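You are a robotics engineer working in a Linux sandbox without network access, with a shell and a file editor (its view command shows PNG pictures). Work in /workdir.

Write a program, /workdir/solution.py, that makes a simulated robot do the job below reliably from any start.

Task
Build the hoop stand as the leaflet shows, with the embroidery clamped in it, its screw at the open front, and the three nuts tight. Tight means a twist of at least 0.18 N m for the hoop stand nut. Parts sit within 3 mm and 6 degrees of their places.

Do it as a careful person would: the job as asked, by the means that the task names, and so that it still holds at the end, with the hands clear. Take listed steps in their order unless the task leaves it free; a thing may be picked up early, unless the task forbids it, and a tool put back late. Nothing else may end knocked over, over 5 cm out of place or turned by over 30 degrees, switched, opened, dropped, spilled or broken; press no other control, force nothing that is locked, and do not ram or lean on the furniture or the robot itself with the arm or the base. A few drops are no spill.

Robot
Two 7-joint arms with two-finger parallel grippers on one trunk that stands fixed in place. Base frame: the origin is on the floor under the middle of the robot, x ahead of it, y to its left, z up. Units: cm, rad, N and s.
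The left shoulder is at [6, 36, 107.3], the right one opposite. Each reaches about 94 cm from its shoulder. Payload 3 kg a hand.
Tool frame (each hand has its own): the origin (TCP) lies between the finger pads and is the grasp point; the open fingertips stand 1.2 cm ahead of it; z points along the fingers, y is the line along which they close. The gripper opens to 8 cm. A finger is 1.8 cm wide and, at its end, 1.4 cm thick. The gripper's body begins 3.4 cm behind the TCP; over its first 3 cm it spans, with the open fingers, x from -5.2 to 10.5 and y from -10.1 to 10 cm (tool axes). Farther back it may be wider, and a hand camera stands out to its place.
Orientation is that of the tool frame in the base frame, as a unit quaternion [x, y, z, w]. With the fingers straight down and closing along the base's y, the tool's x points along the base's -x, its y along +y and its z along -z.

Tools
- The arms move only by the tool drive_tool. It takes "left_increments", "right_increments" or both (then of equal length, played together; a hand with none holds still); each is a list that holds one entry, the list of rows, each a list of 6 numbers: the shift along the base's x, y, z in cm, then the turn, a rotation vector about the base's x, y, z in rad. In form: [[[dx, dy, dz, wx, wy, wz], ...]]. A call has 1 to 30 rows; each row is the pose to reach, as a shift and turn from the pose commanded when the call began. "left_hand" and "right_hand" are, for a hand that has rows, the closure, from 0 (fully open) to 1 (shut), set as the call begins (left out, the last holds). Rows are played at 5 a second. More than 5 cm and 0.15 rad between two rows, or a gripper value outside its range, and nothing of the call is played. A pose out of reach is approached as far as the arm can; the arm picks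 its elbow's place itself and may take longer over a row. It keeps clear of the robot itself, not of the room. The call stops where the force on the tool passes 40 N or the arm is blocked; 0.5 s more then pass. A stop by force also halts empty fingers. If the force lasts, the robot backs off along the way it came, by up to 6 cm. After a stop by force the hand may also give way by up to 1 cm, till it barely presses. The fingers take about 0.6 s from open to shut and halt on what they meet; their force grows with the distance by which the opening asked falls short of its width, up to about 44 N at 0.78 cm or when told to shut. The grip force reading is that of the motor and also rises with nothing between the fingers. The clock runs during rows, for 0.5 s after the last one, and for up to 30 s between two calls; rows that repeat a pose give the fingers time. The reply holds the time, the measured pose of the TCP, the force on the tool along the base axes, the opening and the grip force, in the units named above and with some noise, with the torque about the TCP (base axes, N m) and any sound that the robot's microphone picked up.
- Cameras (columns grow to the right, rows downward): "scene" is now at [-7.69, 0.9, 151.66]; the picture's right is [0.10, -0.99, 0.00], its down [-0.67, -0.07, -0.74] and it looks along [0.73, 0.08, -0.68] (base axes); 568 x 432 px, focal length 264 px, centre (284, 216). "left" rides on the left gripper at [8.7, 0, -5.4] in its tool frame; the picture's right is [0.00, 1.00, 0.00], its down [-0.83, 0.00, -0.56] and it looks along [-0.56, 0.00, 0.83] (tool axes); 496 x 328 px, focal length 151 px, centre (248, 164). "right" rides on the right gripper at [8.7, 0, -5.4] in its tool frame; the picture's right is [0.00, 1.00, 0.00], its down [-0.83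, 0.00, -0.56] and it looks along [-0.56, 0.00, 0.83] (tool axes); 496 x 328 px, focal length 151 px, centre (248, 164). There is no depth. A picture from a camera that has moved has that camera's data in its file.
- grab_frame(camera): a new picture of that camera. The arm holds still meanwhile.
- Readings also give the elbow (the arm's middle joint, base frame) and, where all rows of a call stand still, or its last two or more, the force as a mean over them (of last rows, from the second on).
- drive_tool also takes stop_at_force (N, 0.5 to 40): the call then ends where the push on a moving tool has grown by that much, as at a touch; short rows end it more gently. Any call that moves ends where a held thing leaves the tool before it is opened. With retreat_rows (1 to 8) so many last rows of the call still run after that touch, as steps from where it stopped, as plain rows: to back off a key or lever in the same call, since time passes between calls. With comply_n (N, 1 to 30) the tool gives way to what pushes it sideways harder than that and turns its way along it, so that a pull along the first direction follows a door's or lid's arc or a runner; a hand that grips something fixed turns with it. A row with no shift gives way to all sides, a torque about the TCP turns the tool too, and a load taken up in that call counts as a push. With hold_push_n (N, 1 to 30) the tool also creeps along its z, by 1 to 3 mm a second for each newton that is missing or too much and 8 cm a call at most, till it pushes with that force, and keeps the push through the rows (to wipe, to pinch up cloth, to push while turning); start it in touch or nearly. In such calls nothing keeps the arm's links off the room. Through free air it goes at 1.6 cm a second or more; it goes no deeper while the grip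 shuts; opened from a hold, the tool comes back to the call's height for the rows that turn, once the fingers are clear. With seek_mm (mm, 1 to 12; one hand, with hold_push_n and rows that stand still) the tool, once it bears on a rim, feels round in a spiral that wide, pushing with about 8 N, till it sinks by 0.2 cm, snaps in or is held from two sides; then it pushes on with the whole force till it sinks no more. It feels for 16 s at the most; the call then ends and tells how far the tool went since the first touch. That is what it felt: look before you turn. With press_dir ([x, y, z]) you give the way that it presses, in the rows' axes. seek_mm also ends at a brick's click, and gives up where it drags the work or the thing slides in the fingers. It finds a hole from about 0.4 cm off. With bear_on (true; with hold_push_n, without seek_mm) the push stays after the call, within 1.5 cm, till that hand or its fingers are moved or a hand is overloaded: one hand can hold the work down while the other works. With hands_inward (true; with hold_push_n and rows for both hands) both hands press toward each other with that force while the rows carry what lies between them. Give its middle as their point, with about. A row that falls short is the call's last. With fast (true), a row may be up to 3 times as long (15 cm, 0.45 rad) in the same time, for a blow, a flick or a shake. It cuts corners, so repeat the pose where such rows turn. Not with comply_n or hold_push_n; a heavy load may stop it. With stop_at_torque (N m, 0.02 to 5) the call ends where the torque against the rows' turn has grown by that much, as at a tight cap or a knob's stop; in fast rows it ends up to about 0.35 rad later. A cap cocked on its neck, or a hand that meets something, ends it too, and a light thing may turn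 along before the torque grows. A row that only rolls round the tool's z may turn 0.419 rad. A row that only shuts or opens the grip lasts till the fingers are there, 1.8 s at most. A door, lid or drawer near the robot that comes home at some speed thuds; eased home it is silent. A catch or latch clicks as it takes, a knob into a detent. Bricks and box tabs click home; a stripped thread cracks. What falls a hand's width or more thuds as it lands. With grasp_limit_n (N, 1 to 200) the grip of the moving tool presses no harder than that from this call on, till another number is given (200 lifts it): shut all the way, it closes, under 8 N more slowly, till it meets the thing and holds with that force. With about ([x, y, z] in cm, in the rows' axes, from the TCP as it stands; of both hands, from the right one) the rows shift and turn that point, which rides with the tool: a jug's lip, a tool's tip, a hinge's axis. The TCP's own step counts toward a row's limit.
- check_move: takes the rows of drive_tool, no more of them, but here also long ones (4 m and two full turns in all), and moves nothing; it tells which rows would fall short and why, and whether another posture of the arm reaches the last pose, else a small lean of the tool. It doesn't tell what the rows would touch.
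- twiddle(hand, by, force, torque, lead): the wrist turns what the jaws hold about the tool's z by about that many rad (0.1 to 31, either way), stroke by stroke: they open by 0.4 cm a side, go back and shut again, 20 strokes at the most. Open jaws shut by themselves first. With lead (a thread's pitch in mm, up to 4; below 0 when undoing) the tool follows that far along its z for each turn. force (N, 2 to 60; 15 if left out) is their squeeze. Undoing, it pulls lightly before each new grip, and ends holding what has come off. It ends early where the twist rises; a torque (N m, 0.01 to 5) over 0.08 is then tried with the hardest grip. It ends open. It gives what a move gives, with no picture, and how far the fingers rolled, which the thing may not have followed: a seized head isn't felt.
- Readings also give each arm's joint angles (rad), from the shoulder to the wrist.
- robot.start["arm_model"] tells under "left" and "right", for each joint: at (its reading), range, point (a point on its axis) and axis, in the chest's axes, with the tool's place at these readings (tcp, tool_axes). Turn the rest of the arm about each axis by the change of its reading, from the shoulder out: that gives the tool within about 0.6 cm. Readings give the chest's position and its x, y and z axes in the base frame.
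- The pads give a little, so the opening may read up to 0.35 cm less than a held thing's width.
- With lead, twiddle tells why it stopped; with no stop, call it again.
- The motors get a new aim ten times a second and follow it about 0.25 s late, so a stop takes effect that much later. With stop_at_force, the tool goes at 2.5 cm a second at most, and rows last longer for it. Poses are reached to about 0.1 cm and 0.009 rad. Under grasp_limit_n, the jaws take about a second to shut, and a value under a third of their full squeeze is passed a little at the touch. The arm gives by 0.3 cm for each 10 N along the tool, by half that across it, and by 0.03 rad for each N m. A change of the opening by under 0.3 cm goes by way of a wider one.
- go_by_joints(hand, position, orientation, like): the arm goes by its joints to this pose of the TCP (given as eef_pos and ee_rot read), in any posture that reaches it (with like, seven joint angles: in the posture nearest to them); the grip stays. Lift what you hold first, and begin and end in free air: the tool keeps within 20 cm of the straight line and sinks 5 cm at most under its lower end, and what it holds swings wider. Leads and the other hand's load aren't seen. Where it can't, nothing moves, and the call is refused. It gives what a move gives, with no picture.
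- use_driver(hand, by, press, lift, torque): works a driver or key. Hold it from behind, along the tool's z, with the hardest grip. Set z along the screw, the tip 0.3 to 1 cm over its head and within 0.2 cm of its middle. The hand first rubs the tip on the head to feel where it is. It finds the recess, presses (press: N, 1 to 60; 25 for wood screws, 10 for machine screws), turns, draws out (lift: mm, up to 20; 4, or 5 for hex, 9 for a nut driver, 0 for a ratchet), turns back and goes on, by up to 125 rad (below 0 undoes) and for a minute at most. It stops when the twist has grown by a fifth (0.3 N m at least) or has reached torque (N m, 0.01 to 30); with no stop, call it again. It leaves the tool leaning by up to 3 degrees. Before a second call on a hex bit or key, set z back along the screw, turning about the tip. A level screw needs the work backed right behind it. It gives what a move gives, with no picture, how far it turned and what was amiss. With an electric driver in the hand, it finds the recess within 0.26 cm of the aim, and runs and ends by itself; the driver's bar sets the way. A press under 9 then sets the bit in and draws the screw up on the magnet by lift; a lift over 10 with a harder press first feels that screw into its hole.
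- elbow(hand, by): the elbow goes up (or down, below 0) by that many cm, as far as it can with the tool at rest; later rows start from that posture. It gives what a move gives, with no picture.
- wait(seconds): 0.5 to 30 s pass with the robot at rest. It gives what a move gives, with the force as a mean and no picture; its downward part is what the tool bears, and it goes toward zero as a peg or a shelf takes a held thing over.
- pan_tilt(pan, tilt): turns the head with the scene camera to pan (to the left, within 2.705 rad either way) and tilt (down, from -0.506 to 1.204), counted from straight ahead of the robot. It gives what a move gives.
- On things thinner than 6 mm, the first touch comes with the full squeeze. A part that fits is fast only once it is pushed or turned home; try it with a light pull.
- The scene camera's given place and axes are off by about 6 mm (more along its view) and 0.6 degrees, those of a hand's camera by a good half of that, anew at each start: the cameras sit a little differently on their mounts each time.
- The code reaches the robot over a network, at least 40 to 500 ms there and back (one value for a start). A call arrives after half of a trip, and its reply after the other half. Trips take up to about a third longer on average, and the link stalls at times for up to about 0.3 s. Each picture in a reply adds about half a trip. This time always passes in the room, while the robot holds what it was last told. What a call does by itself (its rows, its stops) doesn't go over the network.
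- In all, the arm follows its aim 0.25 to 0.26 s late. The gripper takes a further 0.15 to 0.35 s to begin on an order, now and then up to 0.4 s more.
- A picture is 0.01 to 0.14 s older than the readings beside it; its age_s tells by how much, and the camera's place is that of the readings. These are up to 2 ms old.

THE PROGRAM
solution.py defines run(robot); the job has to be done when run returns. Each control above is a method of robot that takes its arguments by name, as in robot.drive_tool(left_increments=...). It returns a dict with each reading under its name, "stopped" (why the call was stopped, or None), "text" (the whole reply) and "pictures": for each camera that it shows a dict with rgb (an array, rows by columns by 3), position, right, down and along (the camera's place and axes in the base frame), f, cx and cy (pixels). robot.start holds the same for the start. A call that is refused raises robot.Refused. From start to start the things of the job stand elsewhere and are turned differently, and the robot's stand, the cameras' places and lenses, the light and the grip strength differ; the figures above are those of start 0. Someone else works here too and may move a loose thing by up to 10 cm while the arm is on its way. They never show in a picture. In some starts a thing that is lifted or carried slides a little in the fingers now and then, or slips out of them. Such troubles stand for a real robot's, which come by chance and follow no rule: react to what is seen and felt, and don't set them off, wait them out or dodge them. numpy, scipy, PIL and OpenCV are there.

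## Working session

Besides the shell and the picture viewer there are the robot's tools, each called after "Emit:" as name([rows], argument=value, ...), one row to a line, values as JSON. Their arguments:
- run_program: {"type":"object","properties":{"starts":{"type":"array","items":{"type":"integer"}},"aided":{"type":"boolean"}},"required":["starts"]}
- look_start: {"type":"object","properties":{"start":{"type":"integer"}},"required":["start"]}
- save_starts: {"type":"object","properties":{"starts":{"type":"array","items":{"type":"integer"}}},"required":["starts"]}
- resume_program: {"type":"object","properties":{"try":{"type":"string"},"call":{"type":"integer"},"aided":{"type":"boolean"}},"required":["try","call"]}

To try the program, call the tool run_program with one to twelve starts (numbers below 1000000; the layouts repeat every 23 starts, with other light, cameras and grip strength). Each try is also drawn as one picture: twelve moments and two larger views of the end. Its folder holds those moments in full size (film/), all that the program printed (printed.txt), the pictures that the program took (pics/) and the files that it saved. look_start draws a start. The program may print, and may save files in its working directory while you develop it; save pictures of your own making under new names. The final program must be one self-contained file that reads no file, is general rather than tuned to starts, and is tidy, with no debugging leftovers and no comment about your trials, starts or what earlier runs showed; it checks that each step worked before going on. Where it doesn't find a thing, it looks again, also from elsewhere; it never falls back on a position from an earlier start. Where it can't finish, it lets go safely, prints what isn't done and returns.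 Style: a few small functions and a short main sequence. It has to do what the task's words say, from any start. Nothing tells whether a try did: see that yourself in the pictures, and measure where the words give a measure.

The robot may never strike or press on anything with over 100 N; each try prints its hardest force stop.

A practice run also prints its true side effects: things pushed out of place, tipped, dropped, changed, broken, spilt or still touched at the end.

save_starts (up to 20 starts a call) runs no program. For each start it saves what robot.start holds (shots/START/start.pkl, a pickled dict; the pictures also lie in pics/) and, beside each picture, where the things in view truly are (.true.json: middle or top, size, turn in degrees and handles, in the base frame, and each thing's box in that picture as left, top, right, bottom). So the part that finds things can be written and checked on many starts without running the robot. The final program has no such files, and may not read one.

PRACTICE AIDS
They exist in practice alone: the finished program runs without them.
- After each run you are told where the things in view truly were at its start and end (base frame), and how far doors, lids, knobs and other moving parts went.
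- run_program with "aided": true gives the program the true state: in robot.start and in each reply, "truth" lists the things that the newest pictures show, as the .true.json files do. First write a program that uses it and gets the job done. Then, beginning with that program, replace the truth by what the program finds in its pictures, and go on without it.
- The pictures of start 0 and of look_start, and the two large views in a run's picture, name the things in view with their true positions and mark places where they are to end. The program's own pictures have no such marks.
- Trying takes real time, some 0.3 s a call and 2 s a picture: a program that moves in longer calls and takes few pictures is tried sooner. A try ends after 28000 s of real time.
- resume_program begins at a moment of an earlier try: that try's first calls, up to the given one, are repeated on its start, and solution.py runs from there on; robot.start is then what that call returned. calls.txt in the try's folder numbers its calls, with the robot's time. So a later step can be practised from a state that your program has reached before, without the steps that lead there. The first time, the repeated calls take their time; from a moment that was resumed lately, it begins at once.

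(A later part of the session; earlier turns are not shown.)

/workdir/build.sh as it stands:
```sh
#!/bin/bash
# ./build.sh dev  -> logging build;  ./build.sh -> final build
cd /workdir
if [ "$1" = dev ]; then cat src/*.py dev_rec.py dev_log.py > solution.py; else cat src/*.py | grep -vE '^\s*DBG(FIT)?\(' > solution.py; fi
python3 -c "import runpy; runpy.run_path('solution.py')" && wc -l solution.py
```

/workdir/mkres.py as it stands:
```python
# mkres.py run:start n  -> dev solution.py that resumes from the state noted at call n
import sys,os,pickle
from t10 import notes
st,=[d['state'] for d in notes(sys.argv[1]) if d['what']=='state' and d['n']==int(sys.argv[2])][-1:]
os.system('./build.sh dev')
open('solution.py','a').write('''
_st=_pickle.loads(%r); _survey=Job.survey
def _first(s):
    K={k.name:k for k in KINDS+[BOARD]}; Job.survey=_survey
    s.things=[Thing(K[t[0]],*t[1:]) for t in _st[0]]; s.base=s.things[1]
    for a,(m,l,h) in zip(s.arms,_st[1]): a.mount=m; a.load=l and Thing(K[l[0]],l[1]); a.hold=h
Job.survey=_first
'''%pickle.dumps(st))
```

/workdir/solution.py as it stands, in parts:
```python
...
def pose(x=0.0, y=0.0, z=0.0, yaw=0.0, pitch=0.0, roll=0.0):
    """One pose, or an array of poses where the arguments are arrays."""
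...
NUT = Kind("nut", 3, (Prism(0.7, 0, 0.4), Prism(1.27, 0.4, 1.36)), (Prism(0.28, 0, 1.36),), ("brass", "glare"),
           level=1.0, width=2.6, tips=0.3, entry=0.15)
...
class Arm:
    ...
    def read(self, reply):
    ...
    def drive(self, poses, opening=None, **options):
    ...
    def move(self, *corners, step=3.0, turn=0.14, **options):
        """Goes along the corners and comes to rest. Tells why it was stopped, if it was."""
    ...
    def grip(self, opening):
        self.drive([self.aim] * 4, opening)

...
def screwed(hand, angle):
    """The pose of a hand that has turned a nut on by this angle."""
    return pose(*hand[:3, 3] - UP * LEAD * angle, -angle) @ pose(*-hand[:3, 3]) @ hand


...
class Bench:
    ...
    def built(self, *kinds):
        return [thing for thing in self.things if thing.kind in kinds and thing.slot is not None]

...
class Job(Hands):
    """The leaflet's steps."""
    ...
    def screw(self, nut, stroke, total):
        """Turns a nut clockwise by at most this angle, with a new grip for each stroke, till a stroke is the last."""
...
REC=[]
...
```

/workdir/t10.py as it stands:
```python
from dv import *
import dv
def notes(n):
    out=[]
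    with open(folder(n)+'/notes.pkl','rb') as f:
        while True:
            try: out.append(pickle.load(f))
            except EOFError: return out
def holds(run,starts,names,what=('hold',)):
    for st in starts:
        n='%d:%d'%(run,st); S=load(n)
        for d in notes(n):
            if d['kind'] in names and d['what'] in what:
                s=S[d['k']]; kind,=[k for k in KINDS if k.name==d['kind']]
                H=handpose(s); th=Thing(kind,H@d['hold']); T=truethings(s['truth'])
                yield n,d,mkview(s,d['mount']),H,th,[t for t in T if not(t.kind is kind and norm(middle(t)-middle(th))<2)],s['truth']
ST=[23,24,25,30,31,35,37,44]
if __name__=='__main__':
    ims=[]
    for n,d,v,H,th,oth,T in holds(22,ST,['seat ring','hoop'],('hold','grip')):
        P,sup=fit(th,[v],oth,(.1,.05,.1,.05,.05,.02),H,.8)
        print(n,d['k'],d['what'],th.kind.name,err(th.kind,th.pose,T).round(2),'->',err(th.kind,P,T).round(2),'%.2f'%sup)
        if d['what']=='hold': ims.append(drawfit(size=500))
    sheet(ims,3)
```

```bash
cd /workdir; cat src/e_plan.py
```

```text
# ---------------------------------------------------------------- planning

TILTS = 0.15 * np.arange(-10, 11)
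TURNS = np.radians(np.arange(0, 360, 15))


@functools.cache
def hand_shape(opening):
    """Points on the gripper, and how much a distance counts at each. The fingertips may come closest."""
    fingers = [(x, side * (opening / 2 + y), z) for side in (-1, 1) for x in (-0.9, 0, 0.9)
               for z, *across in ((0.7, 0, 0.7, 1.4), (-0.7, 0, 1.5), (-2.1, 0.5, 2.3)) for y in across]
    body = list(itertools.product((-2.2, -0.7, 0.7, 2.2), np.linspace(-10.3, 10.3, 16), (-3.5,)))
    body += itertools.product((-2.4, 2.4), np.linspace(-10.3, 10.3, 14), (-5.5, -7.5, -9.5))
    body += itertools.product((-4.4, 0, 4.4), (-3, -1, 1, 3), (-11.3, -14))
    body += itertools.product((-2.4, 2.4), (-9.3, -7, -5, 5, 7, 9.3), (-12, -15))
    body += itertools.product((-5.2, -3.7), (-1.5, 0, 1.5), (-4.8, -8))
    body += [(x, y, z) for x, z in ((7.7, -5.8), (9.5, -4.5), (10.3, -5.6), (10.9, -6.8), (9.5, -8.2), (6, -8), (4, -9))
             for y in (-1.3, 0, 1.3)]
    return np.array(fingers + body), np.array([1.0] * len(fingers) + [0.6] * len(body))


def ease(arm, poses, opening, things):
    """How easily the arm takes these poses among the things: 1 with room to spare, below 0 not at all."""
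    spare, joints = arm.posture(poses)
    rating = np.minimum(spare / 3, 1)
    within = rating > 0
    points, worth = hand_shape(round(opening, 1))
    room = np.minimum((gap(moved(poses[within], points), things) * worth).min(-1),
                      (gap(joints[within], things, far=8).min(-1) - 5.2) / 2)
    rating[within] = np.minimum(rating[within], (room - 0.3) / 0.5)
    return rating


def route(arm, start, goal, things, opening, load=None):
    """The corners of a free way up, across and down to the goal, or None. load: points that the tool carries."""
    def is_free(corners, room):
        poses = np.array(arm.between(corners, 1.2, 0.1))
        points, _ = hand_shape(round(opening, 1))
        points = points if load is None else np.concatenate([points, load])
        return ease(arm, poses, opening, things).min() > 0 and gap(moved(poses, points), things).min() > room

    def drawn_in(where):
        out = (where[:3, 3] - arm.shoulder) * (1, 1, 0)
        return pose(*out * (min(64 / norm(out), 1) - 1)) @ where

    for detour in (False, True):
        for height in np.arange(min(start[2, 3], goal[2, 3]), 116, 2.0):
            up, over = (raised(end, max(height - end[2, 3], 0)) for end in (start, goal))
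            across = [up, drawn_in(up), drawn_in(over), over] if detour else [up, over]
            if is_free(across, 2.0 if load is None else 2.4) and is_free([start, up], 0.2) and is_free([over, goal], 0.2):
                return across + [goal]
    return None


def grasps(kind):
    """The tool's poses in a part's frame, by side of the part, tilt and turn."""
    if kind.width == kind.height:   # it is taken by its two ends
        return pose(z=kind.height / 2, yaw=TURNS, roll=np.pi / 2) @ pose(np.array([0, -0.6, 0.6])[:, None, None])
    sides = np.array([-1, 1] if kind.offset else [0])[:, None, None]
    tilts = TILTS[(TILTS < 0.2) | (not kind.offset), None]  # the camera must stay above a wide part
    heights = kind.tips + 1.2 * np.cos(tilts) + 0.9 * np.abs(np.sin(tilts))
    return pose(yaw=TURNS) @ tool(0, sides * kind.offset, heights, 0, tilts)


def other_handles(kind):
    """The kind with grips that serve only to shift a lying part: a leg by its shaft, others by their ends."""
    if kind is LEG:
        return [replace(kind, width=2.0, tips=tips, homes=()) for tips in (4.5, 1.5, 7.0)]
    return [replace(kind, tips=kind.height / 2 - 1.2, homes=()), replace(kind, width=kind.height, homes=())]


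def grasp_at(kind, where, grasp):
    """The tool's pose for a grasp, raised where the fingertips would meet what the part lies on."""
    hand = where @ grasp
    if lies(where):
        return raised(hand, np.maximum(0.6, np.abs(hand[..., 2, :3]) @ (0.9, 0, 1.2) + 0.05 - thickness(kind)))
    on_peg = abs(where[2, 3] - PEG) < 0.1
    return raised(hand, 0 if on_peg else max(0.2 - kind.tips, 0))


def ready(poses):
    """Where the hand looks from before it closes in, and where it draws back to."""
    return raised(poses, 2.2) @ pose(z=-4)


def opening_for(kind):
    return kind.width + 1.8


def ease_at_part(arm, poses, kind, where, things):
    """How easily the open hand gets to these poses at a part and away again."""
    things = things + [Thing(kind, where)]
    rating = np.where((np.abs(poses[..., 2, 1]) < 0.2) & (poses[..., 2, 2] < -0.45), 1.0, -1.0)
    for stop in (poses, ready(poses), raised(poses, 2.2)):
        left = rating > 0
        if left.any():
            rating[left] = np.minimum(rating[left], ease(arm, stop[left], opening_for(kind), things))
    return rating


def merit(arm, poses, kind, where, things):
    """Like ease_at_part, but lower for a leaning hand and a twisted wrist, and -inf where it cannot be done."""
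    rating = ease_at_part(arm, poses, kind, where, things)
    for shunned in arm.shunned:
        rating[is_near(poses, shunned, 9, 0.3)] = 0
    lean, twist = np.arccos(np.clip(-poses[..., 2, 2], -1, 1)), np.abs(arm.turn(poses) - arm.side * np.pi / 4)
    return np.where(rating > 0, np.sqrt(np.abs(rating)) - 0.15 * lean - 0.03 * twist, -np.inf)


def alike(kind):
    """The steps of TURNS after which a part looks the same."""
    return np.arange(0, len(TURNS), len(TURNS) // kind.folds if kind.folds else 1)


def hover(kind, target):
    return raised(target, kind.entry + 2.6)


def plan_grasp(arms, part, things):
    """The best grasp of a part where it is: its merit, the arm and the grasp."""
    local = grasps(part.kind).reshape(-1, 4, 4)
    tools = grasp_at(part.kind, part.pose, local)
    merits = np.array([merit(arm, tools, part.kind, part.pose, without(things, part)) for arm in arms])
    hand, best = np.unravel_index(merits.argmax(), merits.shape)
    return merits.max(), arms[hand], local[best]


def plan_move(arms, part, goal, things, least=0.0):
    """An arm, the part's pose and a grasp with which it can be taken from there to the goal, or None."""
    kind, local, others, options = part.kind, grasps(part.kind), without(things, part), []
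    either_end = lies(part.pose) and kind.rolls and not kind.folds
    ends = grasp_at(kind, goal, local) if lies(goal) else raised(goal @ local, kind.drop)
    for arm in arms:
        puts = merit(arm, ends, kind, goal, others)
        puts = np.array([np.roll(puts, -step, -1) for step in alike(kind)])
        for where in [part.pose] + [part.pose @ pose(z=kind.height, pitch=np.pi)] * int(either_end):
            total = merit(arm, grasp_at(kind, where, local), kind, where, others) + puts.max(0)
            options += [(total[at], arm, where, local[at], TURNS[alike(kind)[puts.argmax(0)[at]]])
                        for at in map(tuple, np.argwhere(total > least))]
    for _, arm, where, grasp, turn in sorted(options, key=lambda option: -option[0])[:12]:
        take = grasp_at(kind, where, grasp)
        load = moved(inv(take) @ where, hull(kind))
        put = goal @ pose(yaw=turn) @ inv(where) @ take
        way = route(arm, ready(take), hover(kind, put), others, kind.width, load)
        if way and route(arm, arm.pose, ready(take), things, opening_for(kind)):
            DBG('plan', arm, take, put, _)
            return arm, where, grasp
    return None


def plan_put(arm, goal, things):
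    """The goal turned so that the arm can set its load there as it holds it."""
    kind = arm.load.kind
    goals = goal @ pose(yaw=TURNS[alike(kind)])
    for lift in (kind.drop, 0.8):
        merits = merit(arm, raised(goals @ inv(arm.hold), lift), kind, goal, things)
        if merits.max() > -np.inf:
            return goals[merits.argmax()]
    raise Setback(f"the place for the {kind.name} is out of reach")


def fixtures(board):
    return Thing(Kind("fixtures", 1, BOARD.body[2:]), board.pose)


def free_spots(part, goal, things, lying=False):
    """Free places on the felt where a part can wait on its way to the goal, the best first."""
    kind = part.kind
    size = kind.height / 2 if lying else kind.radius
    points = level_grid(things[0].pose, (15 - size, 37.5 - size), 1.0).reshape(-1, 3)
    yaws = heading(goal[:3, 0]) + np.radians([0, 60, -60, 105, -105, 180] if kind.offset or lying else [0])
    spots = pose(*points.T, yaws[:, None]).reshape(-1, 4, 4) @ (on_side(kind) if lying else pose())
    room = gap(moved(spots, hull(kind)), [fixtures(things[0])] + without(things[1:], part)).min(-1)
    worth = room - 0.03 * distance(spots, part.pose) - 0.06 * distance(spots, goal) - 0.05 * spots[:, 0, 3]
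    chosen = []
    for spot in spots[room > 0.9][np.argsort(-worth[room > 0.9])]:
        if all(distance(spot, other) > 3.5 or spot[:3, 1] @ other[:3, 1] < 0.9 for other in chosen):
            chosen.append(spot)
            if len(chosen) == 30:
                break
    return chosen


def remoteness(arms, points):
    return np.min([norm((points - arm.shoulder)[..., :2], axis=-1) for arm in arms], 0)


def side_grips(arms, base, way, things):
    """Poses of both shut hands beside the base from which they can go along the way, or None."""
    quarters = round(heading(base.pose[:3, 0]) / (np.pi / 2))
    frame, half = base.pose @ pose(yaw=-quarters * np.pi / 2), (8.9 if quarters % 2 else 11)
    lifts = [way[end] + UP * height for end in (0, -1) for height in (2, 4, 6, 8)]
    stops = pose(*np.array([*way[[0, len(way) // 2, -1]], *lifts]).T)[:, None]
    for along in (-5.5, -7, -3, 0):
        hands = []
        for arm in arms:
            tools = np.concatenate([frame @ tool(along, arm.side * (half + out), 1.9, yaw, TILTS[6:-6])
                                    for yaw, out in ((0, 2.3), (-arm.side * np.pi / 2, 1.8), (np.pi, 2.3))])
            rating = ease(arm, stops @ tools, 0, things).min(0)
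            if rating.max() > 0:
                hands.append(tools[np.argmax((rating > 0) * (rating - tools[:, 2, 2]))])
        if len(hands) == 2:
            return hands
    return None


def plan_slide(arms, base, holes, things):
    """How to slide the base so that these holes, and less urgently the legs' holes, are within easy reach.

    Returns the cost, the shift, the two hands' poses and the points that all this sweeps over.
    """
    shifts = level_grid(pose(-7), (10, 14), 0.5).reshape(-1, 3)
    now, later = (remoteness(arms, moved(base.pose, np.array([(*at, 0) for at in group])) + shifts[:, None]).max(1)
                  for group in (holes, MORTISES))
    costs = np.maximum(now, 84) + np.maximum(now, 87) + 0.5 * np.maximum(later, 84)
    costs += np.abs(shifts) @ (0.05, 0.2, 0) + 2 * shifts.any(1)
    apart = [fixtures(things[0])] + [thing for thing in without(things[1:], base) if thing.slot is None]
    rim = moved(base.pose, hull(BASE))
    needed = np.minimum(gap(rim, apart) - 0.05, 0.7)
    for index in np.argsort(costs):
        way = np.linspace(0, 1, int(norm(shifts[index]) / 1.5) + 2)[:, None] * shifts[index]
        if not way.any():
            return costs[index], None, None, None
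        hands = (gap(rim + way[:, None], apart) >= needed).all() and side_grips(arms, base, way, things)
        if hands:
            swept = np.concatenate([rim, *moved(np.array(hands), hand_shape(0)[0])]) + way[:, None]
            return costs[index], shifts[index], hands, swept.reshape(-1, 3)


def screwed(hand, angle):
    """The pose of a hand that has turned a nut on by this angle."""
    return pose(*hand[:3, 3] - UP * LEAD * angle, -angle) @ pose(*-hand[:3, 3]) @ hand


def plan_strokes(arms, nut, things):
    """The arm, its grasp of a nut where a stroke begins, and the angle of a stroke."""
    where, options = pose(*nut.pose[:2, 3], FELT + NUT_HOME), []
    for arm in arms:
        local = grasps(NUT)[0]
        ratings = ease_at_part(arm, where @ local, NUT, where, without(things, nut))
        for tilt, first, count in itertools.product(range(len(TILTS)), range(len(TURNS)), range(2, 11)):
            least = ratings[tilt, first - np.arange(count + 1)].min()
            if least > 0:
                facing = np.cos(TURNS[first] - count * TURNS[1] / 2)
                worth = np.log(count) + np.log(least + 0.2) - 1.5 * abs(TILTS[tilt]) + 0.05 * facing
                options.append((worth, arm, local[tilt, first], count * TURNS[1]))
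    if not options:
        raise Setback("a nut is out of reach")
    return max(options, key=lambda option: option[0])[1:]
```

```bash
cd /workdir; python3 mkres.py 30:57 778; cat >> solution.py <<'E'

def tr(arm):
    T=REC[0].truth; f=lambda nm:min([t for t in T if nm in t['name']],key=lambda t:norm(t['centre']-arm.pose[:3,3]),default={'yaw':None,'centre':None})
    return 'tw %.2f w %.2f g %.1f f %s nut %s leg %s disc %s base %s %s'%(arm.twist,arm.width,REC[0].last[arm.name+'_grip_force'],arm.force,f('stand nut')['yaw'],f('leg')['yaw'],f('disc')['yaw'],f('base')['yaw'],f('stand nut')['centre'])
def e1(arm,nut,start,angle):
    for a in np.arange(0.03,1.9,0.03):
        arm.drive([screwed(start,a)]); print('%4d e1 %.2f'%(REC[0].n,a),tr(arm))
    return True
def e2(arm,nut,start,angle):
    print('   0 e2',tr(arm))
    for tq in (0.2,0.25,0.3):
        r=arm.robot.twiddle(hand=arm.name,by=3,force=60,torque=tq,lead=1); arm.read(r); arm.aim=arm.pose
        print('%4d e2'%REC[0].n,tq,tr(arm),r['t'],r['stopped'],[l for l in r['text'].split('\n') if not l.startswith(('left_','right_','chest','head'))])
    return True
def e3(arm,nut,start,angle):
    for tq in (0.15,0.2,0.25,0.3):
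        arm.grip(4.4); arm.move(start); arm.grip(0); print('   0 e3',tr(arm))
        s=arm.drive([screwed(start,a) for a in np.linspace(.04,1.2,30)],stop_at_torque=tq); print('%4d e3'%REC[0].n,tq,tr(arm),s)
    return True
def _clamp(self):
    nuts=self.built(NUT)[::-1]
    for n,e in zip(nuts,(e1,e2,e3)): self.screw(n,e,total=2.5)
Job.clamp_hoop=_clamp
E
python3 -c "import solution"
```

```text
1601 solution.py
```

Emit:
resume_program(try="030_start57", call=778, aided=true)

```text
start 57: the program ran to its end; ended at 1986 s after 117 calls; force stops 0; side effects: none; picture: runs/031_start57/film.png
truly, at the start (base frame, cm): hoop stand base middle [83.7, 7.5, 76.0], turned -90.0 degrees; walnut leg middle [65.5, 41.0, 81.6], turned -90.0 degrees; walnut leg middle [65.5, 36.0, 81.6], turned -90.0 degrees; walnut leg middle [65.5, 31.0, 81.6], turned -90.0 degrees; hoop seat ring middle [77.7, 37.7, 77.0], turned 3.0 degrees; beaded embroidery hoop middle [82.2, -17.5, 75.7], turned -90.0 degrees; walnut clamp disc middle [65.5, 24.3, 76.0], turned -90.0 degrees; walnut clamp disc middle [65.5, 17.7, 76.0], turned -90.0 degrees; walnut clamp disc middle [65.5, 11.1, 76.0], turned -90.0 degrees; brass spool pin middle [65.5, -11.7, 78.1], turned -90.0 degrees; purple nylon reel middle [70.9, -33.6, 75.9], turned 156.0 degrees; brass spool pin middle [65.5, -15.7, 78.1], turned -90.0 degrees; blue nylon reel middle [69.7, -3.5, 76.9], turned 103.0 degrees; hoop stand nut middle [65.5, 4.7, 75.7], turned -90.0 degrees; hoop stand nut middle [65.5, -0.9, 75.7], turned -90.0 degrees; hoop stand nut middle [65.5, -6.5, 75.7], turned -90.0 degrees
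truly, at the end (base frame, cm): hoop stand base middle [77.3, 4.9, 76.0], turned -91.0 degrees; walnut leg middle [70.9, 12.6, 82.3], turned -94.0 degrees; walnut leg middle [70.7, -2.7, 82.3], turned -94.0 degrees; walnut leg middle [83.9, 4.8, 82.3], turned 176.0 degrees; hoop seat ring middle [74.7, 5.7, 86.2], turned 29.0 degrees; beaded embroidery hoop middle [74.5, 4.9, 86.6], turned -93.0 degrees; walnut clamp disc middle [70.9, 12.5, 87.8], turned -75.0 degrees; walnut clamp disc middle [70.7, -2.7, 87.8], turned -104.0 degrees; walnut clamp disc middle [83.9, 4.8, 87.8], turned -76.0 degrees; brass spool pin middle [83.9, -4.2, 78.6], turned -76.0 degrees; blue nylon reel middle [83.9, -4.2, 78.9], turned 88.0 degrees; hoop stand nut middle [70.9, 12.6, 88.9], turned -100.0 degrees; hoop stand nut middle [83.9, 4.8, 88.9], turned -134.0 degrees; hoop stand nut middle [70.7, -2.7, 88.9], turned -133.0 degrees
Not done: a nut is not tight; a nut is not tight; a nut is not tight
```

```bash
cd /workdir; grep -v " end " runs/031_start57/log.txt | cut -c1-700
```

```text
   2  1789s p-1 strokes left [70.96 12.42 90.3   1.31  0.    0.  ] 2.617993877991494
   4  1792s p0 track base [77.30 4.79 75.00] moved 0.08 sup 0.80  err(-0.10 0.09 0.00 y-0 t0)
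  11 e1 0.03 tw 0.08 w 2.46 g 33.2 f [ 0.8 -0.5  0.3] nut -59.0 leg -94.0 disc -74.0 base -90.0 [70.9, 12.4, 88.9]
  12 e1 0.06 tw 0.10 w 2.46 g 32.9 f [ 0.4  0.  -0.6] nut -61.0 leg -94.0 disc -74.0 base -90.0 [70.9, 12.4, 88.9]
  13 e1 0.09 tw 0.08 w 2.46 g 33.3 f [0.3 2.4 0. ] nut -63.0 leg -94.0 disc -74.0 base -90.0 [70.9, 12.4, 88.9]
  14 e1 0.12 tw 0.09 w 2.46 g 32.8 f [0.  0.  0.8] nut -65.0 leg -94.0 disc -74.0 base -90.0 [70.9, 12.4, 88.9]
  15 e1 0.15 tw 0.10 w 2.46 g 32.9 f [-0.2  0.   1.4] nut -66.0 leg -94.0 disc -74.0 base -90.0 [70.9, 12.4, 88.9]
  16 e1 0.18 tw 0.15 w 2.46 g 32.9 f [-0.9  1.8  0.6] nut -68.0 leg -94.0 disc -74.0 base -90.0 [70.9, 12.4, 88.9]
  17 e1 0.21 tw 0.13 w 2.46 g 32.8 f [ 0.6  0.1 -0.7] nut -70.0 leg -94.0 disc -74.0 base -90.0 [70.9, 12.4, 88.9]
  18 e1 0.24 tw 0.06 w 2.46 g 32.9 f [ 0.4 -0.5  1. ] nut -72.0 leg -94.0 disc -74.0 base -90.0 [70.9, 12.4, 88.9]
  19 e1 0.27 tw 0.14 w 2.46 g 32.2 f [ 0.5  0.1 -1.8] nut -73.0 leg -94.0 disc -74.0 base -90.0 [70.9, 12.4, 89.0]
  20 e1 0.30 tw 0.13 w 2.46 g 33.2 f [-0.1 -0.9 -0.5] nut -75.0 leg -94.0 disc -74.0 base -90.0 [70.9, 12.4, 89.0]
  21 e1 0.33 tw 0.17 w 2.46 g 33.5 f [ 0.2 -1.  -1.1] nut -76.0 leg -94.0 disc -74.0 base -90.0 [70.9, 12.4, 89.0]
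  22 e1 0.36 tw 0.19 w 2.46 g 32.9 f [ 0.9 -1.6 -0.5] nut -78.0 leg -94.0 disc -74.0 base -90.0 [70.9, 12.4, 89.0]
  23 e1 0.39 tw 0.13 w 2.46 g 33.1 f [ 2.3  0.2 -0.5] nut -80.0 leg -94.0 disc -74.0 base -90.0 [70.8, 12.4, 88.9]
  24 e1 0.42 tw 0.23 w 2.46 g 33.0 f [-0.9 -0.1  0.2] nut -82.0 leg -94.0 disc -74.0 base -90.0 [70.8, 12.4, 88.9]
  25 e1 0.45 tw 0.23 w 2.46 g 33.4 f [-1.9  0.8 -0.3] nut -83.0 leg -94.0 disc -74.0 base -90.0 [70.8, 12.4, 88.9]
  26 e1 0.48 tw 0.30 w 2.46 g 33.0 f [-0.6  2.   0.6] nut -85.0 leg -94.0 disc -74.0 base -90.0 [70.8, 12.4, 88.9]
  27 e1 0.51 tw 0.28 w 2.46 g 32.8 f [2.9 0.4 0.6] nut -86.0 leg -94.0 disc -74.0 base -90.0 [70.8, 12.4, 88.9]
  28 e1 0.54 tw 0.25 w 2.46 g 32.9 f [-0.1  0.1  0.6] nut -88.0 leg -94.0 disc -74.0 base -90.0 [70.8, 12.4, 88.9]
  29 e1 0.57 tw 0.39 w 2.46 g 32.5 f [ 0.7  0.3 -0.3] nut -90.0 leg -94.0 disc -75.0 base -90.0 [70.8, 12.4, 88.9]
  30 e1 0.60 tw 0.26 w 2.46 g 32.9 f [ 3.4 -0.6 -1.4] nut -91.0 leg -94.0 disc -75.0 base -90.0 [70.8, 12.4, 88.9]
  31 e1 0.63 tw 0.37 w 2.46 g 32.8 f [1.  0.1 0.7] nut -92.0 leg -94.0 disc -75.0 base -90.0 [70.8, 12.4, 88.9]
  32 e1 0.66 tw 0.33 w 2.47 g 32.8 f [-1.   2.8  1.3] nut -93.0 leg -94.0 disc -75.0 base -90.0 [70.8, 12.4, 88.9]
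  33 e1 0.69 tw 0.19 w 2.45 g 33.0 f [-0.6 -0.4  0.1] nut -93.0 leg -94.0 disc -75.0 base -90.0 [70.8, 12.4, 88.9]
  34 e1 0.72 tw 0.29 w 2.45 g 33.2 f [ 1.4 -0.9 -0.5] nut -94.0 leg -94.0 disc -75.0 base -90.0 [70.8, 12.4, 88.9]
  35 e1 0.75 tw 0.32 w 2.46 g 33.4 f [ 0.2 -0.1 -1.1] nut -94.0 leg -94.0 disc -75.0 base -90.0 [70.8, 12.4, 88.9]
  36 e1 0.78 tw 0.25 w 2.51 g 33.1 f [ 1.7 -2.4 -0.1] nut -94.0 leg -94.0 disc -75.0 base -90.0 [70.8, 12.4, 88.9]
  37 e1 0.81 tw 0.23 w 2.51 g 32.8 f [ 0.8 -2.2  0.4] nut -94.0 leg -94.0 disc -75.0 base -90.0 [70.8, 12.5, 88.9]
  38 e1 0.84 tw 0.14 w 2.51 g 32.8 f [ 0.7 -0.6  0.6] nut -95.0 leg -94.0 disc -75.0 base -90.0 [70.8, 12.5, 88.9]
  39 e1 0.87 tw 0.24 w 2.52 g 33.5 f [ 1.1 -0.6 -0.3] nut -95.0 leg -94.0 disc -75.0 base -90.0 [70.8, 12.5, 88.9]
  40 e1 0.90 tw 0.14 w 2.52 g 33.3 f [ 1.8 -0.1 -0.6] nut -95.0 leg -94.0 disc -75.0 base -90.0 [70.8, 12.5, 88.9]
  41 e1 0.93 tw 0.19 w 2.48 g 33.1 f [-0.4  0.  -1.1] nut -95.0 leg -94.0 disc -75.0 base -90.0 [70.8, 12.4, 88.9]
  42 e1 0.96 tw 0.12 w 2.48 g 32.5 f [ 0.4 -0.2 -0.9] nut -95.0 leg -94.0 disc -75.0 base -90.0 [70.8, 12.4, 89.0]
  43 e1 0.99 tw 0.14 w 2.47 g 33.0 f [-0.9  0.6  2.2] nut -95.0 leg -94.0 disc -75.0 base -90.0 [70.8, 12.4, 88.9]
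  44 e1 1.02 tw 0.08 w 2.47 g 32.6 f [0.2 0.4 0.5] nut -95.0 leg -94.0 disc -75.0 base -90.0 [70.8, 12.5, 88.9]
  45 e1 1.05 tw 0.07 w 2.45 g 33.1 f [ 0.2 -0.9 -0.7] nut -95.0 leg -94.0 disc -75.0 base -90.0 [70.8, 12.5, 88.9]
  46 e1 1.08 tw 0.02 w 2.44 g 32.8 f [ 0.3 -0.3 -0.9] nut -95.0 leg -94.0 disc -75.0 base -90.0 [70.8, 12.5, 88.9]
  47 e1 1.11 tw 0.18 w 2.44 g 33.2 f [0.1 0.3 2.3] nut -95.0 leg -94.0 disc -75.0 base -90.0 [70.8, 12.5, 88.9]
  48 e1 1.14 tw 0.20 w 2.47 g 33.2 f [ 0.9 -0.5  2.2] nut -95.0 leg -94.0 disc -75.0 base -90.0 [70.8, 12.5, 88.9]
  49 e1 1.17 tw 0.29 w 2.47 g 32.9 f [0.1 0.5 3.8] nut -95.0 leg -94.0 disc -75.0 base -90.0 [70.8, 12.5, 88.9]
  50 e1 1.20 tw 0.33 w 2.47 g 33.0 f [-0.5  0.7 -0.3] nut -96.0 leg -94.0 disc -75.0 base -90.0 [70.8, 12.5, 88.9]
  51 e1 1.23 tw 0.31 w 2.47 g 33.1 f [0.1 0.1 1.8] nut -96.0 leg -94.0 disc -75.0 base -90.0 [70.8, 12.5, 88.9]
  52 e1 1.26 tw 0.31 w 2.48 g 33.6 f [-0.6  0.8  1. ] nut -96.0 leg -94.0 disc -75.0 base -90.0 [70.8, 12.5, 88.9]
  53 e1 1.29 tw 0.30 w 2.48 g 32.7 f [ 0.4 -0.2  0.7] nut -97.0 leg -94.0 disc -75.0 base -90.0 [70.8, 12.5, 88.9]
  54 e1 1.32 tw 0.26 w 2.49 g 33.1 f [ 0.2 -0.2  2.5] nut -97.0 leg -94.0 disc -75.0 base -90.0 [70.8, 12.5, 88.9]
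  55 e1 1.35 tw 0.22 w 2.49 g 33.1 f [-0.4  0.   0.3] nut -97.0 leg -94.0 disc -75.0 base -90.0 [70.8, 12.5, 88.9]
  56 e1 1.38 tw 0.24 w 2.49 g 33.1 f [ 1.4 -0.7  0.1] nut -97.0 leg -94.0 disc -75.0 base -90.0 [70.8, 12.5, 88.9]
  57 e1 1.41 tw 0.19 w 2.49 g 33.1 f [ 1.2 -0.9  0.2] nut -98.0 leg -94.0 disc -75.0 base -90.0 [70.8, 12.5, 88.9]
  58 e1 1.44 tw 0.18 w 2.54 g 33.1 f [-0.1 -0.1  0.6] nut -98.0 leg -94.0 disc -75.0 base -90.0 [70.8, 12.5, 88.9]
  59 e1 1.47 tw 0.18 w 2.54 g 32.8 f [ 0.1 -0.7  2.1] nut -98.0 leg -94.0 disc -75.0 base -90.0 [70.8, 12.5, 88.9]
  60 e1 1.50 tw 0.16 w 2.52 g 32.5 f [ 0.1 -0.4 -0.2] nut -98.0 leg -94.0 disc -75.0 base -90.0 [70.8, 12.5, 88.9]
  61 e1 1.53 tw 0.12 w 2.52 g 32.7 f [-1.6  0.6  2.3] nut -98.0 leg -94.0 disc -75.0 base -90.0 [70.8, 12.5, 88.9]
  62 e1 1.56 tw 0.11 w 2.47 g 32.7 f [0.5 0.3 3.4] nut -98.0 leg -94.0 disc -75.0 base -90.0 [70.8, 12.5, 88.9]
  63 e1 1.59 tw 0.11 w 2.46 g 32.7 f [ 0.4 -1.1  0.2] nut -98.0 leg -94.0 disc -75.0 base -90.0 [70.8, 12.5, 88.9]
  64 e1 1.62 tw 0.02 w 2.47 g 33.1 f [-0.5 -0.9  0.1] nut -98.0 leg -94.0 disc -75.0 base -90.0 [70.8, 12.5, 88.9]
  65 e1 1.65 tw 0.03 w 2.46 g 33.1 f [-0.2 -0.8  0.6] nut -98.0 leg -94.0 disc -75.0 base -90.0 [70.8, 12.5, 88.9]
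  66 e1 1.68 tw 0.11 w 2.46 g 33.2 f [ 2.8 -3.4 -0.2] nut -98.0 leg -94.0 disc -75.0 base -90.0 [70.8, 12.5, 88.9]
  67 e1 1.71 tw 0.24 w 2.46 g 32.6 f [0.2 0.4 0.1] nut -98.0 leg -94.0 disc -75.0 base -90.0 [70.8, 12.5, 88.9]
  68 e1 1.74 tw 0.26 w 2.46 g 33.5 f [ 0.4  0.  -0.5] nut -98.0 leg -94.0 disc -75.0 base -90.0 [70.8, 12.5, 88.9]
  69 e1 1.77 tw 0.33 w 2.46 g 33.2 f [-0.1 -2.8 -0.3] nut -99.0 leg -94.0 disc -75.0 base -90.0 [70.8, 12.5, 88.9]
  70 e1 1.80 tw 0.35 w 2.46 g 32.9 f [ 0.1 -0.8  0.3] nut -99.0 leg -94.0 disc -75.0 base -91.0 [70.9, 12.5, 88.9]
  71 e1 1.83 tw 0.32 w 2.47 g 32.8 f [ 0.1 -0.3 -0.1] nut -99.0 leg -94.0 disc -75.0 base -91.0 [70.9, 12.5, 88.9]
  72 e1 1.86 tw 0.24 w 2.48 g 33.0 f [1.1 0.1 1.1] nut -100.0 leg -94.0 disc -75.0 base -91.0 [70.9, 12.5, 88.9]
  73 e1 1.89 tw 0.34 w 2.49 g 33.2 f [1.2 3.1 1. ] nut -100.0 leg -94.0 disc -75.0 base -91.0 [70.9, 12.5, 88.9]
  75  1869s p1 strokes left [70.77 -2.77 89.72  1.05  0.    0.  ] 2.617993877991494
  77  1872s p2 track base [77.23 4.89 75.00] moved 0.12 sup 0.78  err(-0.07 0.09 0.00 y0 t0)
   0 e2 tw 0.04 w 2.48 g 33.0 f [ 0.6 -0.7  0.6] nut -97.0 leg -94.0 disc -105.0 base -91.0 [70.6, -2.7, 88.9]
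  84 e2 0.2 tw -0.01 w 3.85 g 0.0 f [ 0.1 -1.1  0.6] nut -125.0 leg -94.0 disc -105.0 base -91.0 [70.6, -2.7, 88.9] 1896.9 the twist at the wrist rose to the torque asked for ['t: 1896.9', 'fingers rolled: 0.192', 'strokes: 2', 'stopped: the twist at the wrist rose to the torque asked for']
  85 e2 0.25 tw -0.02 w 3.86 g 0.0 f [ 0.4 -0.2  1. ] nut -129.0 leg -94.0 disc -105.0 base -91.0 [70.6, -2.7, 88.9] 1909.6 the twist at the wrist rose to the torque asked for ['t: 1909.6', 'fingers rolled: 0.035', 'strokes: 2', 'stopped: the twist at the wrist rose to the torque asked for']
  86 e2 0.3 tw -0.02 w 3.86 g 0.0 f [ 0.5 -0.5  0.2] nut -133.0 leg -94.0 disc -105.0 base -91.0 [70.6, -2.7, 88.9] 1922.8 the twist at the wrist rose to the torque asked for ['t: 1922.8', 'fingers rolled: 0.035', 'strokes: 2', 'stopped: the twist at the wrist rose to the torque asked for']
  88  1927s p3 strokes left [83.96  4.82 89.99  0.26 -0.45  0.  ] 1.308996938995747
  90  1931s p4 track base [77.19 4.89 75.00] moved 0.04 sup 0.79  err(-0.01 0.09 0.00 y0 t0)
   0 e3 tw 0.01 w 2.51 g 32.4 f [ 0.8 -2.8  0.4] nut -133.0 leg 176.0 disc -76.0 base -91.0 [83.9, 4.8, 88.9]
 100 STOP stopped in row 7 (left hand): the torque grew by the amount asked; the commanded pose is now the measured one
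 100 e3 0.15 tw -0.16 w 2.46 g 31.5 f [0.4 1.1 2.1] nut -132.0 leg 176.0 disc -76.0 base -91.0 [83.9, 4.8, 88.9] stopped in row 7 (left hand): the torque grew by the amount asked; the commanded pose is now the measured one
   0 e3 tw 0.01 w 2.49 g 32.8 f [ 0.1  0.2 -0.4] nut -132.0 leg 176.0 disc -76.0 base -91.0 [83.9, 4.8, 88.9]
 104 STOP stopped in row 7 (left hand): the torque grew by the amount asked; the commanded pose is now the measured one
 104 e3 0.2 tw -0.16 w 2.44 g 31.1 f [-1.2  0.2  0.2] nut -131.0 leg 176.0 disc -76.0 base -91.0 [83.9, 4.8, 88.9] stopped in row 7 (left hand): the torque grew by the amount asked; the commanded pose is now the measured one
   0 e3 tw 0.01 w 2.49 g 32.8 f [-0.2  0.3  0.8] nut -131.0 leg 176.0 disc -76.0 base -91.0 [83.9, 4.8, 88.9]
 108 STOP stopped in row 7 (left hand): the torque grew by the amount asked; the commanded pose is now the measured one
 108 e3 0.25 tw -0.19 w 2.45 g 32.9 f [-0.1  0.5  0.3] nut -132.0 leg 176.0 disc -76.0 base -91.0 [83.9, 4.8, 88.9] stopped in row 7 (left hand): the torque grew by the amount asked; the commanded pose is now the measured one
   0 e3 tw 0.01 w 2.51 g 33.3 f [-0.1  0.8  0.8] nut -131.0 leg 176.0 disc -76.0 base -91.0 [84.0, 4.8, 88.9]
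 112 STOP stopped in row 8 (left hand): the torque grew by the amount asked; the commanded pose is now the measured one
 112 e3 0.3 tw -0.09 w 2.45 g 33.7 f [ 0.2  0.4 -0.2] nut -134.0 leg 176.0 disc -76.0 base -91.0 [83.9, 4.8, 88.9] stopped in row 8 (left hand): the torque grew by the amount asked; the commanded pose is now the measured one
Not done: a nut is not tight; a nut is not tight; a nut is not tight
```

```bash
cd /workdir; cat src/d_find.py; python3 rec.py 30:54 24,39 1 2
```

```text
# ---------------------------------------------------------------- finding things

@functools.cache
def edges(kind):
    """Samples of the level edges: points, normals of the wall, and +1 on top or -1 below."""
    spacing = 0.35 if kind.radius > 5 else 0.15
    found = []
    for prism in (prism for prism in kind.body if prism.radius + prism.half[0] > 0.2):
        for inner in (False, True)[:1 + bool(prism.bore)]:
            points, normals = prism.rim(spacing, inner)
            found += [(points + UP * prism.top, normals, 1), (points + UP * prism.bottom, normals, -1)]
    for hole in kind.holes:
        points, normals = hole.rim(0.15)
        found.append((points + UP * hole.top, -normals, 1))
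    return [np.concatenate(part) for part in zip(*((p, n, np.full(len(p), f)) for p, n, f in found))]


def outline(thing, view, others):
    """The edges of a thing that a view shows: points in its frame, and outward normals in the picture."""
    eye = moved(inv(thing.pose), view.camera[None, :3, 3])[0]
    points, normals, faces = edges(thing.kind)
    rays = (eye - points) / norm(eye - points, axis=1, keepdims=True)
    wall, lid = (rays * normals).sum(1), rays[:, 2] * faces
    shown = (lid > 0.1) | (wall > 0.3)
    outward = np.where(lid[:, None] > 0.1, normals, UP * faces[:, None])
    found = [(points[shown], np.cross(UP, normals[shown]), outward[shown])]
    for prism in thing.kind.body:
        rim, normals = prism.rim(prism.radius / 30)
        facing = ((eye - rim) * normals).sum(1) > 0
        heights = np.arange(prism.bottom + 0.2, prism.top - 0.1, 0.15)[:, None]
        for k in np.flatnonzero(facing != np.roll(facing, 1)):
            side = np.cross(eye - rim[k], UP)
            side *= np.sign(side[:2] @ (rim[k, :2] - prism.at)) / norm(side)
            found.append((rim[k] + UP * heights, UP + 0 * heights, side + 0 * heights))
    points, along, outward = (np.concatenate(part) for part in zip(*found))
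    pixels, along, outward = (view.pixels(moved(thing.pose, points + 0.01 * d)) for d in (0, along, outward))
    normals = (along - pixels) @ [[0, 1], [-1, 0]]
    normals *= (np.sign((normals * (outward - pixels)).sum(1)) / (norm(normals, axis=1) + 1e-9))[:, None]
    rays = moved(thing.pose, points[:, None] + (eye - points)[:, None] * np.linspace(0.08, 0.85, 24)[:, None] ** 2)
    clear = gap(rays, [thing, *others], far=0.0).min(1) > -0.02
    clear &= sample(view.open, pixels[None] + 3 * normals * [[[1]], [[-1]]]).min(0) > 0.9
    return points[clear], normals[clear]


def nearest_edges(view, colours, pixels, normals, span):
    """How far along each normal the picture has an edge of such a colour, and how clear that is."""
    steps = np.arange(-span - 2, span + 2.1, 0.5)
    lines = pixels[:, None] + normals[:, None] * steps[:, None]
    tones = sample(view.even, lines, cv2.INTER_CUBIC) @ [[0.15, 1, 0], [0.15, -1, -0.7], [0.1, 0, 0.7]]
    slope = norm(tones[:, 5:-1] - tones[:, 2:-4] + tones[:, 4:-2] - tones[:, 1:-5], axis=-1)
    slope /= 2 * tones[..., 0].mean(1, keepdims=True) + 0.2
    own = sample(view.share(*colours), lines)
    peak = slope[:, 1:-1]
    worth = peak * (peak >= np.maximum(slope[:, :-2], slope[:, 2:])) * (own[:, :-8] + 0.03) * (1 - 0.6 * own[:, 8:])
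    worth *= 1 - 0.4 * (steps[4:-4] / span) ** 2
    rows, best = np.arange(len(lines)), worth.argmax(1)
    shift = steps[best + 4] + 0.5 * vertex(*(slope[rows, best + k] for k in range(3)))
    return shift, np.clip(worth[rows, best] / 0.1 - 0.2, 0, 1)


def fit(thing, views, others, play, frame=None, search=0.6):
    """Fits the thing's outline to the pictures. Returns its pose and the share of the outline that agrees.

    play says how freely it may shift along and turn about the frame's axes, in the order of pose().
    """
    frame = thing.pose if frame is None else frame
    rest, play, values = inv(frame) @ thing.pose, np.array(play, float), np.zeros(6)
    for stage, reach in enumerate(search * np.array([1, 0.7, 0.4, 0.2, 0.1])):
        now = Thing(thing.kind, frame @ pose(*values * play) @ rest)
        if stage in (0, 2):
            outlines = [(view, *outline(now, view, others)) for view in views]
        seen = []
        for view, points, normals in outlines:
            if len(points) > 5:
                pixels = view.pixels(moved(now.pose, points))
                span = int(np.clip(reach * view.focal / distance(view.camera, now.pose) + 1, 2, 16))
                shift, worth = nearest_edges(view, thing.kind.colours, pixels, normals, span)
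                seen.append((view, points, normals, pixels + normals * shift[:, None], worth, span + 0 * worth))
        if not seen:
            return thing.pose, 0.0
        worth, span = (np.concatenate([entry[k] for entry in seen]) for k in (4, 5))
        for softness in (0.6, 0.4, 0.25, 0.25):
            trials = frame @ pose(*((values + 1e-3 * np.eye(7, 6, -1)) * play).T) @ rest
            errors = np.concatenate([((view.pixels(moved(trials, points)) - found) * normals).sum(-1)
                                     for view, points, normals, found, *_ in seen], 1)
            slopes = (errors[1:] - errors[0]) / 1e-3
            weighted = slopes * 0.5 * worth / (1 + (errors[0] / (softness * span)) ** 2)
            values -= np.linalg.solve(weighted @ slopes.T + np.eye(6), weighted @ errors[0] + values)
    DBGFIT(locals())
    return frame @ pose(*values * play) @ rest, float((worth * (np.abs(errors[0]) < 1)).sum() / (len(worth) + 8))


def consensus(views, grid, image):
    """The mean of what the views show at the points of a grid, the sharper ones counting more."""
    total = weight = 1e-3
    for view in views:
        pixels, sharpness = view.pixels(grid), view.grain(grid) ** -2
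        total = total + sharpness * sample(image(view), pixels)
        weight = weight + sharpness * sample(view.open, pixels)
    return (total / (weight + 0.05)).astype(np.float32)


def find_board(views):
    grid = level_grid(pose(78, 0, FELT), (35, 70), 0.2)
    felt = (consensus(views, grid, lambda view: view.felt) > 0.35).astype(np.uint8)
    points = grid[cv2.morphologyEx(felt, cv2.MORPH_OPEN, np.ones((7, 7))) > 0]
    if len(points) < 1000:
        raise Setback("the felt board is not in sight")
    (x, y), _, angle = cv2.minAreaRect(points[:, :2].astype(np.float32))
    return Thing(BOARD, pose(x, y, FELT, wrapped(np.radians(angle), np.pi / 2)))


def guesses(kind, views, board, rest):
    """Likely poses of things of a kind that rest in this way (a pose over the board's middle)."""
    step, lying = 0.2, lies(rest)
    level = rest[2, 3] + rest[2, 2] * kind.level
    grid = level_grid(board @ pose(-2, 2), (22, 54), step, level)
    folds = 1 if lying else kind.folds
    yaws = np.arange(0, 2 * np.pi / folds - 0.01, np.radians(7.5)) if folds else [0.0]
    size = round((kind.height / 2 if lying else kind.radius) / step) + 5.49
    patch = level_grid(pose(step / 2, step / 2), (size * step, size * step), step, level)
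    scores = np.zeros((len(yaws), *grid.shape[:2]), np.float32)
    for colour, weight, prisms in kind.signs or [(kind.colours[0], 1, kind.body)]:
        votes = np.maximum(consensus(views, grid, lambda view: view.share(colour) - view.felt), 0)
        for score, yaw in zip(scores, yaws):
            local = moved(inv(pose(yaw=yaw) @ rest), patch)
            gaps = np.min([prism.gap(local) for prism in prisms], 0)
            inside, around = gaps <= 0, (gaps > 0.3) & (gaps < 0.9)
            score += weight * cv2.filter2D(votes, -1, inside / inside.sum() - around / around.sum())
    best, turn = scores.max(0), scores.argmax(0)
    peaks = np.argwhere((best == cv2.dilate(best, np.ones((13, 13)))) & (best > 0.15))
    peaks = sorted(map(tuple, peaks), key=lambda peak: -best[peak])[:2 * kind.count]
    return [pose(*grid[peak][:2], FELT, heading(board[:2, 0]) + yaws[turn[peak]]) @ rest for peak in peaks]


def nearest_views(views, point, count=5):
    showing = [view for view in views if sample(view.open, view.pixels(point[None, None]))[0, 0] > 0.5]
    return sorted(showing, key=lambda view: view.grain(point))[:count]


def thickness(kind):
    """The height of the axis of a part that lies on its side."""
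    return max(prism.half[0] + prism.radius for prism in kind.body)


def on_side(kind):
    """The pose of a part that lies on its side, with its middle over the origin."""
    return pose(-kind.height / 2, 0, thickness(kind), pitch=np.pi / 2)


def rested(thing, board):
    """The thing's pose set level on the surface that it is nearly on, if there is one."""
    kind, where = thing.kind, thing.pose
    if lies(where):
        turn, lift = pose(yaw=heading(where[:3, 2]), pitch=np.pi / 2), thickness(kind)
    else:
        turn, lift = pose(yaw=heading(where[:3, 0])), kind.height / 2
    x, y, z = middle(thing)
    on_board = gap(np.array([x, y, FELT - 0.5]), [board]) < 0
    floors = [FELT, FELT + 2] + [PEG] * (kind is DISC) if on_board else [TABLE]
    floor = min(floors, key=lambda floor: abs(z - lift - floor))
    if kind is RING or z - lift - floor > 0.33 or turn[:3, 2] @ where[:3, 2] < np.cos(0.3 / kind.radius):
        return where
    return pose(x, y, floor + lift) @ turn @ pose(z=-kind.height / 2)


def track(thing, views, things, search=0.3, needed=0.45):
    """Corrects the pose of a thing from pictures. Tells whether they show it about there.

    One picture tells the distance of a small thing poorly, so there only a clear difference counts.
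    """
    kind = thing.kind
    play = [search, search, 0.01, 0.05 if kind.folds or lies(thing.pose) else 0, 0, 0]
    if kind is RING:
        play[2], play[4], play[5] = 0.1, 0.02, 0.02
    where, support = fit(thing, views, without(things, thing), play, pose(*middle(thing)), search)
    doubt = 0.45 if len(views) == 1 and kind.radius < 5 else 0
    DBG('track', thing, where, support)
    if support > max(needed, 0.5) and distance(where, thing.pose) > doubt:
        thing.pose = where
    return support > needed


def seen_hold(arm, view, things):
    """The pose of the arm's load in the hand, as the hand's own camera shows it."""
    kind, where = arm.load.kind, arm.pose @ arm.hold
    _, unmoved = fit(Thing(kind, where), [view], things, (0.03, 0.03, 0.03, 0.002, 0.002, 0.002), arm.pose, 0.1)
    if kind.offset:
        frame, tips = arm.pose, [(0, 0)] + [(0.09, 0), (-0.09, 0), (0, 0.09), (0, -0.09)] * (unmoved < 0.45)
        starts = [frame @ pose(pitch=pitch, roll=roll) @ arm.hold for pitch, roll in tips]
        play, needed = (0.1, 0.05, 0.1, 0.05, 0.05, 0.02), max(unmoved - 0.05, 0.3)
    else:
        frame = arm.pose @ pose(pitch=np.arctan2(-arm.hold[0, 2], -arm.hold[2, 2]))
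        starts = where @ pose(z=np.array([0, -0.6, -1.2, -1.8]))
        play, needed = (0.02, 0.02, 0.3, 0.003, 0.08 if kind is LEG else 0.005, 0.003), max(unmoved + 0.08, 0.6)
    fits = []
    for seen in starts:
        for search in (0.9, 0.35):
            seen, support = fit(Thing(kind, seen), [view], things, play, frame, search)
        fits.append((support, seen))
    support, seen = max(fits, key=lambda entry: entry[0])
    DBG('hold', arm, seen, unmoved, support)
    if support < needed or kind is PIN and distance(seen, where) < 0.5:
        return arm.hold
    return inv(arm.pose) @ seen


def is_gone(thing, view):
    """Whether a view shows bare felt where a thing should be."""
    pixels = view.pixels(moved(thing.pose, hull(thing.kind)))[None]
    shown, bare = sample(view.open, pixels), sample(cv2.erode(view.felt, np.ones((5, 5))), pixels)
    DBG('gone', thing, shown.mean(), bare.mean(), distance(view.camera, thing.pose))
    return distance(view.camera, thing.pose) < 50 * thing.kind.width and bare.mean() > 0.08 + 0.2 * shown.mean()


def askew(kind, goal):
    """Poses in which a part may be at its goal: in its place, or, if it is wide, caught on one side."""
    turns = np.radians(np.arange(0, 360, 60))
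    tipped = [goal @ pose(z=lift, pitch=0.13 * np.cos(turn), roll=0.13 * np.sin(turn))
              for lift in np.arange(1.0, kind.entry, 1.5) for turn in turns]
    return [goal] + (tipped if kind.offset else [])


def is_apart(thing, board, others):
    """Whether a thing can be where it seems to be, beside the others."""
    if gap(middle(thing), [board]) < -0.3 or np.mean(gap(moved(thing.pose, hull(thing.kind)), others) < -0.3) > 0.15:
        return False
    return all(norm((middle(thing) - middle(other)) * (1, 1, other.kind is not thing.kind)) > 1 for other in others)


def find(kind, count, views, known, hints, riders=()):
    """Up to so many things of a kind, apart from the known ones, of which the board is the first.

    hints are the poses to try first; riders are parts built onto the thing, which hide some of it.
    """
    board, found = known[0].pose, []
    floors = (0, 2, 11) if kind in (HOOP, DISC, NUT) else (0, 2)
    rests = [pose(z=floor + 0.4 * (kind in (RING, DISC))) for floor in floors]
    if kind.rolls:
        rests[1:1] = [raised(on_side(kind), floor) for floor in (0, -1, 2, 1)]
    first = hints + [board @ pose(*home) for home in kind.homes]
    for batch in itertools.chain([first], (guesses(kind, views, board, rest) for rest in rests)):
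        rated = []
        for where in batch:
            thing, lean = Thing(kind, where), 0.1 if kind.offset or lies(where) else 0.02
            rise = 0.01 if batch is first and not kind.offset else 0.7
            play = (0.5, 0.5, rise, 0.1 if kind.folds or lies(where) else 0, lean, lean)
            for search in (0.5, 0.4) if rise < 0.1 else (1.2, 0.8, 0.4):
                near = nearest_views(views, middle(thing))
                others = known + found + [Thing(rider.kind, thing.pose @ rider.slot) for rider in riders]
                thing.pose, support = fit(thing, near, others, play, pose(*middle(thing)), search)
            thing.pose = rested(thing, known[0])
            rated.append((support, thing, near, others))
        for support, thing, near, others in sorted(rated, key=lambda entry: -entry[0]):
            DBG('guess', thing, thing.pose, support)
            if support > 0.52 and is_apart(thing, known[0], known[1:] + found):
                track(thing, near, others)
                found.append(thing)
            if len(found) == count:
                return found
    return found
```

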